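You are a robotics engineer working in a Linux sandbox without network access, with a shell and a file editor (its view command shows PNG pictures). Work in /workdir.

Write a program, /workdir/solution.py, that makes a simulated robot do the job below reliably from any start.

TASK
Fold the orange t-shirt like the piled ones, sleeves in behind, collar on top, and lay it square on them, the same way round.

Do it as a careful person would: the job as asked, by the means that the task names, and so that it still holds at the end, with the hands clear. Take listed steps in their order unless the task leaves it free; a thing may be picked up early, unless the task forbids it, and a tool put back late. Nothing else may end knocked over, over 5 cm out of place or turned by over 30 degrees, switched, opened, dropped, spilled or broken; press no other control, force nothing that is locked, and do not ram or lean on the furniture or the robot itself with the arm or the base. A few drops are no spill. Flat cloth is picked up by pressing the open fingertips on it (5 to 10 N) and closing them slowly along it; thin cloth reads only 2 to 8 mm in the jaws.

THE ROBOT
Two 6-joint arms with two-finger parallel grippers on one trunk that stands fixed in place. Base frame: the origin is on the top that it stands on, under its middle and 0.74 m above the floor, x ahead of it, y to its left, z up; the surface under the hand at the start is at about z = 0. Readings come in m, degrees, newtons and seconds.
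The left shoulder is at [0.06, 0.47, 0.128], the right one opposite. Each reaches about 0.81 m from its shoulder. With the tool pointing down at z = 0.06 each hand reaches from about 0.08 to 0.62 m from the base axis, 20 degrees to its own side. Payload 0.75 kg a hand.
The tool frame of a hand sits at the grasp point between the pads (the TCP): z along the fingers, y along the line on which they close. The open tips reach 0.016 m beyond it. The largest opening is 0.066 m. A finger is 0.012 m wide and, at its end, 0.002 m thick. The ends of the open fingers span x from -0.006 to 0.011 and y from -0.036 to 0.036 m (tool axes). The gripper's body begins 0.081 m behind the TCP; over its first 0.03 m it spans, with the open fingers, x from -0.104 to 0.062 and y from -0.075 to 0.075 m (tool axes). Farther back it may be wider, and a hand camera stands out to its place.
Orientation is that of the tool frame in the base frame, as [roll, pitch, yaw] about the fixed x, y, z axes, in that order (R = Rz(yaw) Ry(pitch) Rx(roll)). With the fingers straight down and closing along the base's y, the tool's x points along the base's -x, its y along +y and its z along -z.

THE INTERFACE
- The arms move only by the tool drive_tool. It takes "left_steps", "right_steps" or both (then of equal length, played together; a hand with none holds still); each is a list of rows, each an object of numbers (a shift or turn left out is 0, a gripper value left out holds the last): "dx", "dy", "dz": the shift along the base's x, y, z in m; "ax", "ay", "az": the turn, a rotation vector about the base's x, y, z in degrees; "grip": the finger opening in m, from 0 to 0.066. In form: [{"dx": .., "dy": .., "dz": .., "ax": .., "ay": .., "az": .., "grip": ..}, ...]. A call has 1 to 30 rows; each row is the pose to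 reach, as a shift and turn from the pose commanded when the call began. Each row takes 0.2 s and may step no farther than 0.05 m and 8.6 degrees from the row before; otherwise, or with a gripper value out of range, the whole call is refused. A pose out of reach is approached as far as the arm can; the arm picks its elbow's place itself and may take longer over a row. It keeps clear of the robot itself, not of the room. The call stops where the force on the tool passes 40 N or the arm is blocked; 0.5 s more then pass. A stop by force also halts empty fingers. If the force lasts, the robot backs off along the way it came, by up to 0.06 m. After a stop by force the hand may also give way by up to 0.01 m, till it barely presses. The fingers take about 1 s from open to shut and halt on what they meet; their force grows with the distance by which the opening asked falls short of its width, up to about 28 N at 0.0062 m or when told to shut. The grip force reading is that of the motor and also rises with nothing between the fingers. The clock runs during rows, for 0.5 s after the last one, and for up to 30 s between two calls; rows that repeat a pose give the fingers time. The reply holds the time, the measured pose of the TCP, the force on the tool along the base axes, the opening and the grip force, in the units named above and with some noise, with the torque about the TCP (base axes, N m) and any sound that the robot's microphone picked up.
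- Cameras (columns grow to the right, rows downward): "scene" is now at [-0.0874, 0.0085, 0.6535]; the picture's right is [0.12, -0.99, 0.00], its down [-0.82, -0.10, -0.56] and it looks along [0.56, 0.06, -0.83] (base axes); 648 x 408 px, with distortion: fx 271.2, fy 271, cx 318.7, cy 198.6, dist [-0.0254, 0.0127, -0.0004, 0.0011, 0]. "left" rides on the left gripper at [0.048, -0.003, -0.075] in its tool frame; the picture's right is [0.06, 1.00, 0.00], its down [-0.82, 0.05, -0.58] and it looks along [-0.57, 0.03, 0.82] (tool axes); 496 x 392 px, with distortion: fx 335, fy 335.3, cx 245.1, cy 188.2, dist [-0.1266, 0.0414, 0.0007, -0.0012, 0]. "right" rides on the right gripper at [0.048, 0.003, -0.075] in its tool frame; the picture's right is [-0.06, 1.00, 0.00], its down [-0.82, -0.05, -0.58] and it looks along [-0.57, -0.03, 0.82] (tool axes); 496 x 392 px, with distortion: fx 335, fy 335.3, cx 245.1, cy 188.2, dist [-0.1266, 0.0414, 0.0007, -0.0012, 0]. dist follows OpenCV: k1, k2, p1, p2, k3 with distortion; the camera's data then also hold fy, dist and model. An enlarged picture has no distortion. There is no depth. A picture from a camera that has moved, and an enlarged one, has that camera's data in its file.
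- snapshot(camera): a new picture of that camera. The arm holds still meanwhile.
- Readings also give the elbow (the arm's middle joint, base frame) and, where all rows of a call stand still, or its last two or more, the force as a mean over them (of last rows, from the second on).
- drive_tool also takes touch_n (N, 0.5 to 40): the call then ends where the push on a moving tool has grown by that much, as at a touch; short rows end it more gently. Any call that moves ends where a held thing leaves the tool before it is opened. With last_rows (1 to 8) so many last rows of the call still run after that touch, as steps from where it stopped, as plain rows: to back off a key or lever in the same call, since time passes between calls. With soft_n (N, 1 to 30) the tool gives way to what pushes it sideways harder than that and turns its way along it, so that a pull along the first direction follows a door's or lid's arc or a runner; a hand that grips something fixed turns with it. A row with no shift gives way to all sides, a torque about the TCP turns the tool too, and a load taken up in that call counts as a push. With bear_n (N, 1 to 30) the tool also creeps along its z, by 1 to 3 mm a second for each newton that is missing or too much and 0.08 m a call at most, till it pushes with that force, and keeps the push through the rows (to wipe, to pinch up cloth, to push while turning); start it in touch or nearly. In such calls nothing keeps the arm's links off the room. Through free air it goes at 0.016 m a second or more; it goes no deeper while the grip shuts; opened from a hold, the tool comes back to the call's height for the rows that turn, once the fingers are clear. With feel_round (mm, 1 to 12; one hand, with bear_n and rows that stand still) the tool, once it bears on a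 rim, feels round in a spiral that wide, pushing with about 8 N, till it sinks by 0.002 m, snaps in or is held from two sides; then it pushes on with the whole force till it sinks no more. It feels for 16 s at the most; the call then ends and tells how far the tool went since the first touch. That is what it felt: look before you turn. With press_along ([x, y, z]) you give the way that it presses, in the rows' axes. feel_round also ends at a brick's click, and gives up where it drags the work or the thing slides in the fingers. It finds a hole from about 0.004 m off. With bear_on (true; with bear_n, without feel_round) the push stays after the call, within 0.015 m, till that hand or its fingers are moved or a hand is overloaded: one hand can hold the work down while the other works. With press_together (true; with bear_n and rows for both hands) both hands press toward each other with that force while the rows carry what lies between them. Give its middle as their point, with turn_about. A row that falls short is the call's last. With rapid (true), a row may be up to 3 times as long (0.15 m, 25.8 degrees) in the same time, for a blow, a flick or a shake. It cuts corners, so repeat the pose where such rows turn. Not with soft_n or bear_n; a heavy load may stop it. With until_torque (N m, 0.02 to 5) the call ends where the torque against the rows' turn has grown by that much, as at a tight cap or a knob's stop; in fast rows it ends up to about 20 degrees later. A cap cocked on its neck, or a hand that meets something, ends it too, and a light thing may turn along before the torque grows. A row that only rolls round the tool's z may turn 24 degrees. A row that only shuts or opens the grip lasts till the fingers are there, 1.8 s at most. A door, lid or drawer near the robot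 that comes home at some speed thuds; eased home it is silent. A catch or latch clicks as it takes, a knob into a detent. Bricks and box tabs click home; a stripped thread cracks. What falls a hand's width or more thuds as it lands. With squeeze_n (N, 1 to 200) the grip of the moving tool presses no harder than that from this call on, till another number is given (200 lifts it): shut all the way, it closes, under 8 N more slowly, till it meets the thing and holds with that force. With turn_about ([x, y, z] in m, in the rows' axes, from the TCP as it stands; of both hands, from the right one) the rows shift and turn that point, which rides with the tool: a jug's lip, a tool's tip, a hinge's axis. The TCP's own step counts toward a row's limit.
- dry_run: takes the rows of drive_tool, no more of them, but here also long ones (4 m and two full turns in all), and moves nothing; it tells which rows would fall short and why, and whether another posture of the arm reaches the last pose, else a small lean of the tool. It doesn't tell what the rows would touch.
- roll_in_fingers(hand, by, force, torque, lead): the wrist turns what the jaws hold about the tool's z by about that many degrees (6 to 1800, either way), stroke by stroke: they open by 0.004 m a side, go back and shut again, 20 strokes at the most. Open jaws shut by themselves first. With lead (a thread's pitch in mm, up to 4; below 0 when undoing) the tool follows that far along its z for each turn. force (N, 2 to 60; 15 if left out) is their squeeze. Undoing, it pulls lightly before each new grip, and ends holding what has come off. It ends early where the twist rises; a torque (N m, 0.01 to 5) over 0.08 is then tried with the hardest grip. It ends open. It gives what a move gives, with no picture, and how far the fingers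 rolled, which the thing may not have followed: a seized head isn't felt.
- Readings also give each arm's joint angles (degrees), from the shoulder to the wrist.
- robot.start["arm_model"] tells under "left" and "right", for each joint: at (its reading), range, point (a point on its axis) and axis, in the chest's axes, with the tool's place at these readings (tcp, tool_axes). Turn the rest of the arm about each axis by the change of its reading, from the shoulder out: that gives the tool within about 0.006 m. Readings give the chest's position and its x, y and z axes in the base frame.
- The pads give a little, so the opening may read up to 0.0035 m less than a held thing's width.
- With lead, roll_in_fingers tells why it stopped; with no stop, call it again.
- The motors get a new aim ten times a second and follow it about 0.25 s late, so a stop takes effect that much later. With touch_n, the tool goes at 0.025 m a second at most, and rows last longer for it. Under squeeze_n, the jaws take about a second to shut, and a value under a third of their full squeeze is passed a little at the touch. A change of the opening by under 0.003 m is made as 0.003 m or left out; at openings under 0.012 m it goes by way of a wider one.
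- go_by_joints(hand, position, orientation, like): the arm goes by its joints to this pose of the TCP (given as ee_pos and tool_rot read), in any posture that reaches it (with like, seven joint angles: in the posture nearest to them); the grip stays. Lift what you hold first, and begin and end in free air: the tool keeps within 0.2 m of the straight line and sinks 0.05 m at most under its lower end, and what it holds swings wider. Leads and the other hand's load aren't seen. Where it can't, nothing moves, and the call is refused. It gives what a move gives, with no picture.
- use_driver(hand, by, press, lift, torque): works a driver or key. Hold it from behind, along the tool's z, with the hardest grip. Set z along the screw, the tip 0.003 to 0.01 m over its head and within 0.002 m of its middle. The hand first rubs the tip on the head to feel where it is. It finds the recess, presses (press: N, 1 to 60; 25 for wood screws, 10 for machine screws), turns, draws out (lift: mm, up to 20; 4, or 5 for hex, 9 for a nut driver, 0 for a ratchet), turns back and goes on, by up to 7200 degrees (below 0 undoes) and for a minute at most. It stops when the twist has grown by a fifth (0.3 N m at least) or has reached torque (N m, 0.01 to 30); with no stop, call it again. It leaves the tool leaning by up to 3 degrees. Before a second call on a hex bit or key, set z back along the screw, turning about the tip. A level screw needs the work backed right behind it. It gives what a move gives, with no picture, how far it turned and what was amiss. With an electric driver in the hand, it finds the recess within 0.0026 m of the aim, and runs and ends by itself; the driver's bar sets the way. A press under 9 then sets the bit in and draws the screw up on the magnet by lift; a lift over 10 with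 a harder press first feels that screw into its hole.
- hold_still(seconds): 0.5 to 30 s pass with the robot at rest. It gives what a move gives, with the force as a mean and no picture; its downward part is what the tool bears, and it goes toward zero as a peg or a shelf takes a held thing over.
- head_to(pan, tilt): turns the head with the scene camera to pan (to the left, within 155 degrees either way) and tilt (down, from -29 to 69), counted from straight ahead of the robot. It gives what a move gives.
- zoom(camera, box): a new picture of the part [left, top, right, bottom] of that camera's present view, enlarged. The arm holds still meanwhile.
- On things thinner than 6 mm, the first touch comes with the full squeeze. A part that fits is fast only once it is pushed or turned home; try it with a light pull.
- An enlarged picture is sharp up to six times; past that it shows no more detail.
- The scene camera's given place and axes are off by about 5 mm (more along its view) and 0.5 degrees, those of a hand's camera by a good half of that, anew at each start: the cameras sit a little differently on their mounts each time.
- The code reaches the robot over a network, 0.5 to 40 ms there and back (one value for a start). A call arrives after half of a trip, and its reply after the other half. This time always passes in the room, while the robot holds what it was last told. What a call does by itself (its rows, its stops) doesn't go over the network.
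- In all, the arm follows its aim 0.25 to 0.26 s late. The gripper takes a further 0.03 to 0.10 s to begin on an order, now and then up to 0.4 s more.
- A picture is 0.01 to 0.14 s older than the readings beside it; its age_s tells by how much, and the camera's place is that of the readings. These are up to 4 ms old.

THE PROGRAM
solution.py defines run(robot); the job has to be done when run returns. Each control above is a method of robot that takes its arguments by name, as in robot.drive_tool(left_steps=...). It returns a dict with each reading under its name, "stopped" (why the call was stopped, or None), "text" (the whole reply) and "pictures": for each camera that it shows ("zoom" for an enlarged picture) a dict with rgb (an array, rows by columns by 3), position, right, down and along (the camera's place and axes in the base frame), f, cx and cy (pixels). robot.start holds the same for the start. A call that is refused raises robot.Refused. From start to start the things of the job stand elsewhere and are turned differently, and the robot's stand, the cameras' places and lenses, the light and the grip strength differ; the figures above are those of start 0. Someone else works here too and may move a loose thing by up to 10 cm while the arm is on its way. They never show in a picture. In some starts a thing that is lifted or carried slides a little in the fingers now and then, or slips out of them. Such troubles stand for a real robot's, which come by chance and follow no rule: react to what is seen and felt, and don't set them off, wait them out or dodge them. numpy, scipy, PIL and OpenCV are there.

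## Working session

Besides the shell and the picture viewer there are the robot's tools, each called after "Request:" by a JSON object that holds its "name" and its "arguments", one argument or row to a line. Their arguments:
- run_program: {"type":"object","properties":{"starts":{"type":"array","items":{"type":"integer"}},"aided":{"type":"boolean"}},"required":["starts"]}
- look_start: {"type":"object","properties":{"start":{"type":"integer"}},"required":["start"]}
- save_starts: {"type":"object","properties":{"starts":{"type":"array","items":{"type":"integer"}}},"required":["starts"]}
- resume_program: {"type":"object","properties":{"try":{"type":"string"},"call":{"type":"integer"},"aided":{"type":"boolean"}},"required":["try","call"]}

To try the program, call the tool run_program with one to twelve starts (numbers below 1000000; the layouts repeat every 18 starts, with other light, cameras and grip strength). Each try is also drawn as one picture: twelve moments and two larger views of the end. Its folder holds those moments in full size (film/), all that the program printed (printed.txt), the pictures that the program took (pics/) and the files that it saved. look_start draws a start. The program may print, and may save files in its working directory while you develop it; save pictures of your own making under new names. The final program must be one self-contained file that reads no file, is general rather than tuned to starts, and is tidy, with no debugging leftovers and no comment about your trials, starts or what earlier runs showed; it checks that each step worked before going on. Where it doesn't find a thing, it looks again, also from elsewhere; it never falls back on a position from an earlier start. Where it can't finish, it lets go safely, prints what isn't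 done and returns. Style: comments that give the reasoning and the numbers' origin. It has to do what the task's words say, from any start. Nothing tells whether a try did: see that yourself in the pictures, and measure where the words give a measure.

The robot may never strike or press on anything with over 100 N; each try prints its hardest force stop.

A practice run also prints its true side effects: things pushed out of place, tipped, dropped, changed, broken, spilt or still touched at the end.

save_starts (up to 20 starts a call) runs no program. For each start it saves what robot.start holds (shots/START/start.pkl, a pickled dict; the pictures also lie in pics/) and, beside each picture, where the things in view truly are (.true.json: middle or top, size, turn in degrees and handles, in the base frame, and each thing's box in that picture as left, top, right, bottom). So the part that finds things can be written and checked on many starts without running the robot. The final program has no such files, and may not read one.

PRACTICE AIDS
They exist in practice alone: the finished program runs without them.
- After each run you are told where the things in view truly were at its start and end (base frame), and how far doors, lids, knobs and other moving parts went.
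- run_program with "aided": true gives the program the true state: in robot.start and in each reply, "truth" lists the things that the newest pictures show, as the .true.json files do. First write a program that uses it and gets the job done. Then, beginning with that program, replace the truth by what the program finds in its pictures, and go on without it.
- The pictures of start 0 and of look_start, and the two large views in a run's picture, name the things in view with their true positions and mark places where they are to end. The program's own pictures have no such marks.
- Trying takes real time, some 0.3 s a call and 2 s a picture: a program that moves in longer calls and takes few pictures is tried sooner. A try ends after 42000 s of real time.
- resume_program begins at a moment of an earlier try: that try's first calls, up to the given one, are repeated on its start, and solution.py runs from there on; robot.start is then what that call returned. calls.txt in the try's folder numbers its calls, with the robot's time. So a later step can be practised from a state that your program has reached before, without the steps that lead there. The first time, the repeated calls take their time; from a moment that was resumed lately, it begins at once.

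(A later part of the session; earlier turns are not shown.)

Request:
{"name": "run_program", "arguments": {
  "starts": [33,45,0,1,2,4,6,8,10,12,14,17],
  "aided": true
}}

```text
start 33: the program ran to its end; ended at 282 s after 220 calls; force stops 0; side effects: none; picture: runs/017_start33/film.png
truly, at the start (base frame, m): work t-shirt middle [0.378, -0.024, 0.007], its own corners (two of the hem, then the upper outer ends) [[0.462, 0.191, 0.002], [0.457, -0.307, 0.002], [0.488, -0.352, 0.008], [0.423, 0.358, 0.018]], the middle of its top edge [0.321, -0.008, 0.01], 46% lying open
truly, at the end (base frame, m): work t-shirt middle [0.365, -0.627, 0.053], its own corners (two of the hem, then the upper outer ends) [[0.519, -0.637, 0.048], [0.452, -0.769, 0.041], [0.436, -0.712, 0.064], [0.479, -0.591, 0.05]], the middle of its top edge [0.527, -0.685, 0.041], 28% lying open; folded work t-shirt middle [0.406, -0.64, 0.029], turned -110.0 degrees; folded work t-shirt middle [0.418, -0.632, 0.009], turned -110.0 degrees

start 45: the program ran to its end; ended at 286 s after 226 calls; force stops 0; side effects: none; picture: runs/017_start45/film.png
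truly, at the start (base frame, m): work t-shirt middle [0.416, 0.057, 0.007], its own corners (two of the hem, then the upper outer ends) [[0.519, 0.263, 0.002], [0.469, -0.231, 0.002], [0.495, -0.279, 0.008], [0.497, 0.433, 0.018]], the middle of its top edge [0.362, 0.079, 0.01], 46% lying open; folded work t-shirt middle [0.395, -0.56, 0.029], turned -80.0 degrees
truly, at the end (base frame, m): work t-shirt middle [0.4, -0.578, 0.052], its own corners (two of the hem, then the upper outer ends) [[0.533, -0.5, 0.048], [0.564, -0.673, 0.049], [0.485, -0.585, 0.052], [0.462, -0.461, 0.064]], the middle of its top edge [0.577, -0.567, 0.041], 28% lying open; folded work t-shirt middle [0.412, -0.576, 0.029], turned -85.0 degrees; folded work t-shirt middle [0.428, -0.566, 0.009], turned -87.0 degrees

start 0: the program ran to its end; ended at 332 s after 254 calls; force stops 0; side effects: none; picture: runs/017_start0/film.png
truly, at the start (base frame, m): work t-shirt middle [0.305, 0.002, 0.007], its own corners (two of the hem, then the upper outer ends) [[0.471, 0.162, 0.002], [0.259, -0.288, 0.002], [0.268, -0.342, 0.008], [0.506, 0.33, 0.018]], the middle of its top edge [0.261, 0.04, 0.01], 46% lying open
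truly, at the end (base frame, m): work t-shirt middle [0.374, -0.593, 0.052], its own corners (two of the hem, then the upper outer ends) [[0.534, -0.554, 0.046], [0.453, -0.727, 0.058], [0.437, -0.649, 0.055], [0.499, -0.497, 0.051]], the middle of its top edge [0.545, -0.651, 0.041], 30% lying open; folded work t-shirt middle [0.407, -0.6, 0.029], turned -106.0 degrees; folded work t-shirt middle [0.422, -0.602, 0.009], turned -105.0 degrees

start 1: the program ran to its end; ended at 343 s after 256 calls; force stops 0; side effects: none; picture: runs/017_start1/film.png
truly, at the start (base frame, m): work t-shirt middle [0.359, -0.02, 0.007], its own corners (two of the hem, then the upper outer ends) [[0.499, 0.163, 0.002], [0.356, -0.313, 0.002], [0.373, -0.365, 0.008], [0.509, 0.335, 0.018]], the middle of its top edge [0.309, 0.012, 0.01], 45% lying open
truly, at the end (base frame, m): work t-shirt middle [0.357, -0.654, 0.051], its own corners (two of the hem, then the upper outer ends) [[0.478, -0.547, 0.046], [0.515, -0.708, 0.051], [0.453, -0.664, 0.047], [0.415, -0.552, 0.049]], the middle of its top edge [0.527, -0.59, 0.041], 30% lying open; folded work t-shirt middle [0.382, -0.648, 0.029], turned -78.0 degrees; folded work t-shirt middle [0.393, -0.64, 0.009], turned -78.0 degrees

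start 2: the program ran to its end; ended at 303 s after 245 calls; force stops 0; side effects: none; picture: runs/017_start2/film.png
truly, at the start (base frame, m): work t-shirt middle [0.353, 0.044, 0.007], its own corners (two of the hem, then the upper outer ends) [[0.444, 0.255, 0.002], [0.422, -0.241, 0.002], [0.451, -0.287, 0.008], [0.412, 0.424, 0.018]], the middle of its top edge [0.297, 0.062, 0.01], 46% lying open
truly, at the end (base frame, m): work t-shirt middle [0.429, -0.576, 0.05], its own corners (two of the hem, then the upper outer ends) [[0.593, -0.463, 0.047], [0.558, -0.693, 0.044], [0.524, -0.61, 0.045], [0.523, -0.493, 0.053]], the middle of its top edge [0.608, -0.595, 0.041], 32% lying open; folded work t-shirt middle [0.448, -0.583, 0.029], turned -96.0 degrees; folded work t-shirt middle [0.465, -0.576, 0.009], turned -94.0 degrees

start 4: the program ran to its end; ended at 282 s after 221 calls; force stops 0; side effects: none; picture: runs/017_start4/film.png
truly, at the start (base frame, m): work t-shirt middle [0.375, 0.038, 0.007], its own corners (two of the hem, then the upper outer ends) [[0.514, 0.222, 0.002], [0.375, -0.256, 0.002], [0.392, -0.307, 0.008], [0.522, 0.393, 0.018]], the middle of its top edge [0.325, 0.069, 0.01], 45% lying open
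truly, at the end (base frame, m): work t-shirt middle [0.484, -0.556, 0.054], its own corners (two of the hem, then the upper outer ends) [[0.638, -0.446, 0.043], [0.596, -0.658, 0.05], [0.563, -0.58, 0.054], [0.585, -0.416, 0.069]], the middle of its top edge [0.663, -0.578, 0.041], 30% lying open; folded work t-shirt middle [0.491, -0.544, 0.029], turned -94.0 degrees; folded work t-shirt middle [0.506, -0.546, 0.009], turned -94.0 degrees

start 6: the program ran to its end; ended at 297 s after 223 calls; force stops 0; side effects: none; picture: runs/017_start6/film.png
truly, at the start (base frame, m): work t-shirt middle [0.389, 0.047, 0.007], its own corners (two of the hem, then the upper outer ends) [[0.567, 0.191, 0.002], [0.317, -0.238, 0.002], [0.321, -0.292, 0.008], [0.618, 0.356, 0.018]], the middle of its top edge [0.348, 0.089, 0.01], 46% lying open
truly, at the end (base frame, m): work t-shirt middle [0.441, -0.555, 0.054], its own corners (two of the hem, then the upper outer ends) [[0.572, -0.51, 0.046], [0.546, -0.68, 0.041], [0.57, -0.686, 0.043], [0.522, -0.463, 0.069]], the middle of its top edge [0.608, -0.536, 0.045], 29% lying open; folded work t-shirt middle [0.456, -0.568, 0.029], turned -95.0 degrees; folded work t-shirt middle [0.471, -0.572, 0.009], turned -95.0 degrees

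start 8: the program ran to its end; ended at 308 s after 247 calls; force stops 0; side effects: none; picture: runs/017_start8/film.png
truly, at the start (base frame, m): work t-shirt middle [0.433, -0.028, 0.007], its own corners (two of the hem, then the upper outer ends) [[0.519, 0.186, 0.002], [0.509, -0.311, 0.002], [0.54, -0.356, 0.008], [0.482, 0.354, 0.018]], the middle of its top edge [0.377, -0.011, 0.01], 46% lying open; folded work t-shirt middle [0.399, -0.583, 0.029], turned -82.0 degrees; folded work t-shirt middle [0.415, -0.58, 0.009], turned -84.0 degrees
truly, at the end (base frame, m): work t-shirt middle [0.403, -0.579, 0.051], its own corners (two of the hem, then the upper outer ends) [[0.535, -0.482, 0.045], [0.556, -0.668, 0.047], [0.498, -0.591, 0.048], [0.473, -0.489, 0.056]], the middle of its top edge [0.574, -0.539, 0.041], 30% lying open; folded work t-shirt middle [0.418, -0.59, 0.029], turned -83.0 degrees; folded work t-shirt middle [0.43, -0.569, 0.009], turned -82.0 degrees

start 10: the program ran to its end; ended at 295 s after 219 calls; force stops 0; side effects: none; picture: runs/017_start10/film.png
truly, at the start (base frame, m): work t-shirt middle [0.364, 0.006, 0.007], its own corners (two of the hem, then the upper outer ends) [[0.551, 0.14, 0.002], [0.276, -0.274, 0.002], [0.277, -0.329, 0.008], [0.61, 0.301, 0.018]], the middle of its top edge [0.325, 0.05, 0.01], 46% lying open
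truly, at the end (base frame, m): work t-shirt middle [0.41, -0.614, 0.051], its own corners (two of the hem, then the upper outer ends) [[0.541, -0.528, 0.044], [0.522, -0.702, 0.044], [0.513, -0.652, 0.061], [0.477, -0.458, 0.045]], the middle of its top edge [0.601, -0.606, 0.041], 32% lying open; folded work t-shirt middle [0.431, -0.598, 0.029], turned -92.0 degrees; folded work t-shirt middle [0.448, -0.596, 0.009], turned -93.0 degrees

start 12: the program ran to its end; ended at 344 s after 293 calls; force stops 0; side effects: none; picture: runs/017_start12/film.png
truly, at the start (base frame, m): work t-shirt middle [0.364, 0.026, 0.007], its own corners (two of the hem, then the upper outer ends) [[0.54, 0.175, 0.002], [0.299, -0.26, 0.002], [0.304, -0.314, 0.008], [0.586, 0.341, 0.018]], the middle of its top edge [0.322, 0.067, 0.01], 46% lying open
truly, at the end (base frame, m): work t-shirt middle [0.348, -0.583, 0.052], its own corners (two of the hem, then the upper outer ends) [[0.486, -0.543, 0.049], [0.443, -0.693, 0.059], [0.446, -0.666, 0.069], [0.443, -0.489, 0.062]], the middle of its top edge [0.517, -0.591, 0.042], 30% lying open; folded work t-shirt middle [0.373, -0.6, 0.029], turned -98.0 degrees; folded work t-shirt middle [0.389, -0.597, 0.009], turned -98.0 degrees

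start 14: the program ran to its end; ended at 290 s after 226 calls; force stops 0; side effects: none; picture: runs/017_start14/film.png
truly, at the start (base frame, m): work t-shirt middle [0.371, -0.044, 0.007], its own corners (two of the hem, then the upper outer ends) [[0.493, 0.151, 0.002], [0.396, -0.337, 0.002], [0.418, -0.386, 0.008], [0.486, 0.323, 0.018]], the middle of its top edge [0.318, -0.018, 0.01], 45% lying open
truly, at the end (base frame, m): work t-shirt middle [0.346, -0.67, 0.051], its own corners (two of the hem, then the upper outer ends) [[0.519, -0.644, 0.051], [0.426, -0.82, 0.055], [0.41, -0.736, 0.059], [0.461, -0.582, 0.055]], the middle of its top edge [0.513, -0.736, 0.041], 30% lying open; folded work t-shirt middle [0.365, -0.684, 0.029], turned -113.0 degrees; folded work t-shirt middle [0.38, -0.673, 0.009], turned -113.0 degrees

start 17: the program ran to its end; ended at 277 s after 217 calls; force stops 0; side effects: none; picture: runs/017_start17/film.png
truly, at the start (base frame, m): work t-shirt middle [0.428, -0.031, 0.007], its own corners (two of the hem, then the upper outer ends) [[0.553, 0.163, 0.002], [0.449, -0.323, 0.002], [0.47, -0.373, 0.008], [0.549, 0.335, 0.018]], the middle of its top edge [0.376, -0.003, 0.01], 45% lying open
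truly, at the end (base frame, m): work t-shirt middle [0.336, -0.627, 0.052], its own corners (two of the hem, then the upper outer ends) [[0.495, -0.625, 0.048], [0.405, -0.78, 0.057], [0.406, -0.692, 0.06], [0.461, -0.531, 0.051]], the middle of its top edge [0.51, -0.69, 0.041], 31% lying open; folded work t-shirt middle [0.35, -0.633, 0.029], turned -115.0 degrees; folded work t-shirt middle [0.362, -0.629, 0.009], turned -116.0 degrees
```

```bash
cd /workdir && cat dev/sizes.py && python dev/sizes.py 017; for s in 33 45 0 1 2 4 6 8 10 12 14 17; do echo "== $s $(head -1 runs/017_start$s/log.txt)"; grep -E 'MISSED|AGAIN|Not done|MOVED|REFUSED|Traceback|off corner' runs/017_start$s/log.txt | cut -c1-110; done
```

```text
import sys,glob,re,numpy as np,ast
for no in sys.argv[1:]:
  for r in sorted(glob.glob(f'/workdir/runs/{no}_*'),key=lambda r:int(re.findall(r'start(\d+)',r)[0])):
    L=open(r+'/log.txt').read().split('\n'); n=re.findall(r'start(\d+)',r)[0]
    k=[i for i,l in enumerate(L) if l.startswith('PLACED')]
    sh=[i for i,l in enumerate(L) if l.startswith('Shape')]
    if not k or len(sh)<5: continue
    m=re.search(r'Frame\(\[\s*(\S+)\s+(\S+)\s*\], (\S+)\)',L[sh[-1]]); o=np.array([float(m[1]),float(m[2])]); a=np.radians(float(m[3]))
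    t=ast.literal_eval(L[sh[-1]+1].split('TRUE')[1].strip()); R=np.array([[np.cos(a),np.sin(a)],[-np.sin(a),np.cos(a)]])
    c=(np.array(t['corners'])[:,:2]-o)@R.T; nk=R@(np.array(t['neck'][:2])-o)
    up=c[c[:,1]>0,0]; dn=c[c[:,1]<0,0]
    p=L[k[0]+1]; pn=ast.literal_eval(re.search(r'neck (\[.*?\])',p)[1]); pc=np.array(ast.literal_eval(re.search(r'corners (\[\[.*?\]\])',p)[1]))
    u=pc[pc[:,0]>0,1]; d=pc[pc[:,0]<0,1]
    calls=[l for l in L if re.match(r'\s*\d+ \S*place',l) and '|' in l]
    sp=[]
    for l in calls:
        v=[np.array([int(x) for x in g.split()]) for g in re.findall(r'[LR] \[(.*?)\]',l)]; sp.append(int(np.linalg.norm(v[0]-v[1])))
    print(no,n,f'packet sh {nk[0]-up.min():.3f}/{up.max()-nk[0]:.3f} foot {np.ptp(dn):.3f} z {t["top_z"]} | placed sh {pn[1]-u.min():.3f}/{u.max()-pn[1]:.3f} [{u.min():.3f} {u.max():.3f}] foot {np.ptp(d):.3f} [{d.min():.3f} {d.max():.3f}] neck {pn}',sp)
017 0 packet sh 0.121/0.151 foot 0.303 z 0.051 | placed sh 0.137/0.139 [-0.150 0.126] foot 0.291 [-0.142 0.149] neck [0.139, -0.013] [240, 252, 263, 268, 259, 258, 262, 258]
017 1 packet sh 0.156/0.128 foot 0.276 z 0.046 | placed sh 0.189/0.120 [-0.152 0.157] foot 0.281 [-0.143 0.138] neck [0.15, 0.037] [202, 205, 210, 225, 219, 220, 229, 228]
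017 2 packet sh 0.132/0.162 foot 0.284 z 0.04 | placed sh 0.137/0.154 [-0.137 0.154] foot 0.284 [-0.155 0.129] neck [0.163, 0.0] [231, 239, 241, 257, 253, 253, 259, 259]
017 4 packet sh 0.156/0.103 foot 0.274 z 0.046 | placed sh 0.158/0.129 [-0.178 0.109] foot 0.249 [-0.147 0.102] neck [0.162, -0.02] [202, 207, 222, 219, 215, 215, 216, 216]
017 6 packet sh 0.180/0.104 foot 0.272 z 0.044 | placed sh 0.208/0.117 [-0.170 0.155] foot 0.242 [-0.099 0.143] neck [0.152, 0.038] [168, 178, 189, 192, 184, 184, 185, 187]
017 8 packet sh 0.161/0.121 foot 0.280 z 0.042 | placed sh 0.160/0.126 [-0.133 0.153] foot 0.279 [-0.139 0.140] neck [0.167, 0.027] [149, 153, 163, 171, 163, 164, 165, 170]
017 10 packet sh 0.161/0.138 foot 0.290 z 0.055 | placed sh 0.154/0.118 [-0.147 0.125] foot 0.283 [-0.179 0.104] neck [0.156, 0.007] [209, 221, 225, 236, 228, 229, 230, 228]
017 12 packet sh 0.151/0.154 foot 0.302 z 0.045 | placed sh 0.147/0.135 [-0.129 0.153] foot 0.299 [-0.148 0.151] neck [0.151, 0.018] [195, 201, 208, 220, 212, 215, 215, 221]
017 14 packet sh 0.146/0.125 foot 0.280 z 0.04 | placed sh 0.155/0.138 [-0.137 0.156] foot 0.282 [-0.138 0.144] neck [0.153, 0.018] [207, 215, 218, 232, 229, 228, 239, 239]
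017 17 packet sh 0.161/0.110 foot 0.280 z 0.038 | placed sh 0.166/0.103 [-0.144 0.125] foot 0.277 [-0.144 0.133] neck [0.164, 0.022] [179, 168, 180, 190, 185, 190, 190, 193]
017 33 packet sh 0.147/0.148 foot 0.244 z 0.05 | placed sh 0.161/0.145 [-0.164 0.142] foot 0.226 [-0.112 0.114] neck [0.137, -0.003] [163, 158, 170, 184, 175, 176, 178, 182]
017 45 packet sh 0.149/0.125 foot 0.268 z 0.037 | placed sh 0.132/0.113 [-0.132 0.113] foot 0.260 [-0.134 0.126] neck [0.161, 0.0] [127, 127, 129, 147, 143, 166, 170, 174]
== 33 {'margin': 0.06}
  off corner 0.02699999999999997 0.003999999999999976
  off corner 0.012999999999999956 0.005999999999999978
== 45 {'margin': 0.075}
  off corner 0.002999999999999947 0.001999999999999974
  off corner 0.009999999999999953 0.0069999999999999785
== 0 {'margin': 0.03, 'flare': 15, 'askew': 0}
  off corner 0.01599999999999996 0.001999999999999974
== 1 {'margin': 0.045, 'askew': 10, 'droop': 0.05}
  off corner 0.01799999999999996 0.003999999999999976
== 2 {'margin': 0.045, 'flare': 12, 'askew': 10, 'pinch': 0.7}
  off corner 0.022999999999999965 0.002999999999999975
  off corner 0.013999999999999957 0.005999999999999978
== 4 {'margin': 0.06, 'extra': 0.038}
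  off corner 0.008999999999999952 0.004999999999999977
  off corner 0.012999999999999956 0.0069999999999999785
== 6 {'margin': 0.06, 'flare': 10, 'extra': 0.062}
  off corner 0.006999999999999951 0.003999999999999976
  off corner 0.011999999999999955 0.005999999999999978
== 8 {'margin': 0.075, 'droop': 0.05, 'pinch': 0.7}
  off corner 0.023999999999999966 0.001999999999999974
  off corner 0.010999999999999954 0.005999999999999978
== 10 {'margin': 0.075, 'flare': 8}
  off corner 0.011999999999999955 0.004999999999999977
== 12 {'margin': 0.06, 'flare': 10, 'droop': 0.05}
  off corner 0.023999999999999966 0.002999999999999975
  off corner 0.011999999999999955 0.005999999999999978
== 14 {'margin': 0.045, 'flare': 12, 'askew': 10, 'extra': 0.062}
  off corner 0.00599999999999995 0.0069999999999999785
  off corner 0.009999999999999953 0.0069999999999999785
== 17 {'margin': 0.06, 'stretch': 0.0}
  off corner 0.021999999999999964 0.003999999999999976
  off corner 0.009999999999999953 0.0069999999999999785
```

```bash
cd /workdir && cat dev/fin.py dev/after.py dev/st.py dev/ph.py
```

```text
import sys,glob,re
sys.path.insert(0,'/workdir/dev')
from util import *
# fin.py runno starts|all : per start, hanging packet, right and left oblique views after placing
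no=sys.argv[1]; runs=sorted(glob.glob(f'/workdir/runs/{no}_*'),key=lambda r:int(re.findall(r'start(\d+)',r)[0]))
if sys.argv[2]!='all': runs=[r for r in runs if re.findall(r'start(\d+)',r)[0] in sys.argv[2].split(',')]
rows=[]
for r in runs:
    fs=sorted(glob.glob(r+'/pics/*.png')); z=[i for i,f in enumerate(fs) if 'zoom' in f]
    if not z: continue
    sel=fs[z[0]+1:z[0]+3]; ims=[cv2.imread(f) for f in sel]
    for im,f in zip(ims,sel): cv2.putText(im,re.findall(r'start(\d+)',r)[0]+':'+f.split('/')[-1][:9],(3,14),0,0.5,(255,0,0),2)
    rows.append(np.hstack(ims))
while len(rows)%2: rows.append(np.zeros_like(rows[0]))
cv2.imwrite('/workdir/view/g.png',np.vstack([np.hstack(rows[i:i+2]) for i in range(0,len(rows),2)]))
import sys,glob,re
sys.path.insert(0,'/workdir/dev')
from util import *
# after.py runno starts|all cols res x0 x1 y0 y1 [which]: top views of the scene pictures that a Shape line follows
no=sys.argv[1]; runs=sorted(glob.glob(f'/workdir/runs/{no}_*'),key=lambda r:int(re.findall(r'start(\d+)',r)[0]))
if sys.argv[2]!='all': runs=[r for r in runs if re.findall(r'start(\d+)',r)[0] in sys.argv[2].split(',')]
cols=int(sys.argv[3]); res,x0,x1,y0,y1=map(float,sys.argv[4:9]); ims=[]
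which=[int(i) for i in sys.argv[9].split(',')] if len(sys.argv)>9 else None
for r in runs:
    L=open(r+'/log.txt').read().split('\n'); fs=[f for f in sorted(glob.glob(r+'/pics/*_scene.png')) if not f.split('/')[-1].startswith('000')]
    k=-2 if no=='007' else -1; sel=[]
    for i,l in enumerate(L):
        if '[scene]' in l:
            k+=1
            if any(x.startswith(('Shape','SEE')) for x in L[i+1:i+2]): sel.append(fs[k])
    if which: sel=[sel[i] for i in which if -len(sel)<=i<len(sel)]
    for f in sel:
        im=top(load(f),0.006,(x0,x1),(y0,y1),res); cv2.putText(im,re.findall(r'start(\d+)',r)[0]+':'+f.split('/')[-1][:3],(30,34),0,0.6,(255,0,0),2); ims.append(im)
while len(ims)%cols: ims.append(np.zeros_like(ims[0]))
cv2.imwrite('/workdir/view/t.png',np.vstack([np.hstack(ims[i:i+cols]) for i in range(0,len(ims),cols)]))
import sys,glob,re
sys.path.insert(0,'/workdir/dev')
from util import *
# st.py runno starts|all cols res x0 x1 y0 y1 step : top view of the first Shape after the last call of that step
no=sys.argv[1]; runs=sorted(glob.glob(f'/workdir/runs/{no}_*'),key=lambda r:int(re.findall(r'start(\d+)',r)[0]))
if sys.argv[2]!='all': runs=[r for r in runs if re.findall(r'start(\d+)',r)[0] in sys.argv[2].split(',')]
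cols=int(sys.argv[3]); res,x0,x1,y0,y1=map(float,sys.argv[4:9]); ims=[]
for r in runs:
  for step in sys.argv[9].split(','):
    L=open(r+'/log.txt').read().split('\n'); fs=[f for f in sorted(glob.glob(r+'/pics/*_scene.png')) if not f.split('/')[-1].startswith('000')]
    k=-1; f=None; armed=False
    for i,l in enumerate(L):
        if re.match(r'\s*\d+ \S*'+step,l): armed=True
        if '[scene]' in l:
            k+=1
            if armed and L[i+1].startswith('Shape'): f=fs[k]; armed=False
    if f:
        im=top(load(f),0.008,(x0,x1),(y0,y1),res); cv2.putText(im,re.findall(r'start(\d+)',r)[0]+':'+f.split('/')[-1][:3],(30,34),0,0.6,(255,0,0),2); ims.append(im)
while len(ims)%cols: ims.append(np.zeros_like(ims[0]))
cv2.imwrite('/workdir/view/t.png',np.vstack([np.hstack(ims[i:i+cols]) for i in range(0,len(ims),cols)]))
import sys,glob,re,cv2,numpy as np
# ph.py runno starts|all width step cams [box x0,y0,x1,y1]: per start, the pictures taken right after calls of that step
no=sys.argv[1]; runs=sorted(glob.glob(f'/workdir/runs/{no}_*'),key=lambda r:int(re.findall(r'start(\d+)',r)[0]))
if sys.argv[2]!='all': runs=[r for r in runs if re.findall(r'start(\d+)',r)[0] in sys.argv[2].split(',')]
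w=int(sys.argv[3]); rows=[]; box=[int(v) for v in sys.argv[6].split(',')] if len(sys.argv)>6 and sys.argv[6]!='-' else None
pick=[int(v) for v in sys.argv[7].split(',')] if len(sys.argv)>7 else None
per=int(sys.argv[8]) if len(sys.argv)>8 else 1
for r in runs:
    fs=[f for f in sorted(glob.glob(r+'/pics/*.png')) if not f.split('/')[-1].startswith('000')]; k=-1; last=''; sel=[]
    for l in open(r+'/log.txt'):
        m=re.match(r'\s*\d+ (\S+)\s+t=',l)
        if m: last=m[1]
        m=re.match(r'\s*\d+   \[(\w+)\]',l)
        if m:
            k+=1
            if re.search(sys.argv[4],last) and m[1] in sys.argv[5]: sel.append(fs[k])
    if pick: sel=[sel[i] for i in pick if -len(sel)<=i<len(sel)]
    ims=[]
    for f in sel:
        im=cv2.imread(f)
        if box and 'scene' in f: im=im[box[1]:box[3],box[0]:box[2]]
        h=int(w*(0.66 if not box else (box[3]-box[1])/(box[2]-box[0]))); s=min(w/im.shape[1],h/im.shape[0]); im=cv2.resize(im,None,fx=s,fy=s,interpolation=cv2.INTER_AREA if s<1 else cv2.INTER_CUBIC)[:h,:w]
        im=cv2.copyMakeBorder(im,0,h-im.shape[0],0,w-im.shape[1],0); cv2.putText(im,re.findall(r'start(\d+)',r)[0]+':'+f.split('/')[-1][:3],(3,14),0,0.5,(255,0,0),2); ims.append(im)
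    if ims: rows.append(np.hstack(ims))
rows=[np.hstack(rows[i:i+per]) for i in range(0,len(rows),per)]
W=max(r.shape[1] for r in rows)
cv2.imwrite('/workdir/view/g.png',np.vstack([cv2.copyMakeBorder(r,0,0,0,W-r.shape[1],0) for r in rows]))
```

```bash
cd /workdir && python dev/fin.py 017 0,1,2,4,6,8 && cp view/g.png view/g1.png && python dev/fin.py 017 10,12,14,17,33,45 && cp view/g.png view/g2.png && python dev/st.py 017 all 6 0.0012 0.12 0.52 0.02 0.5 'halve|aside'
```

```text
(no output)
```

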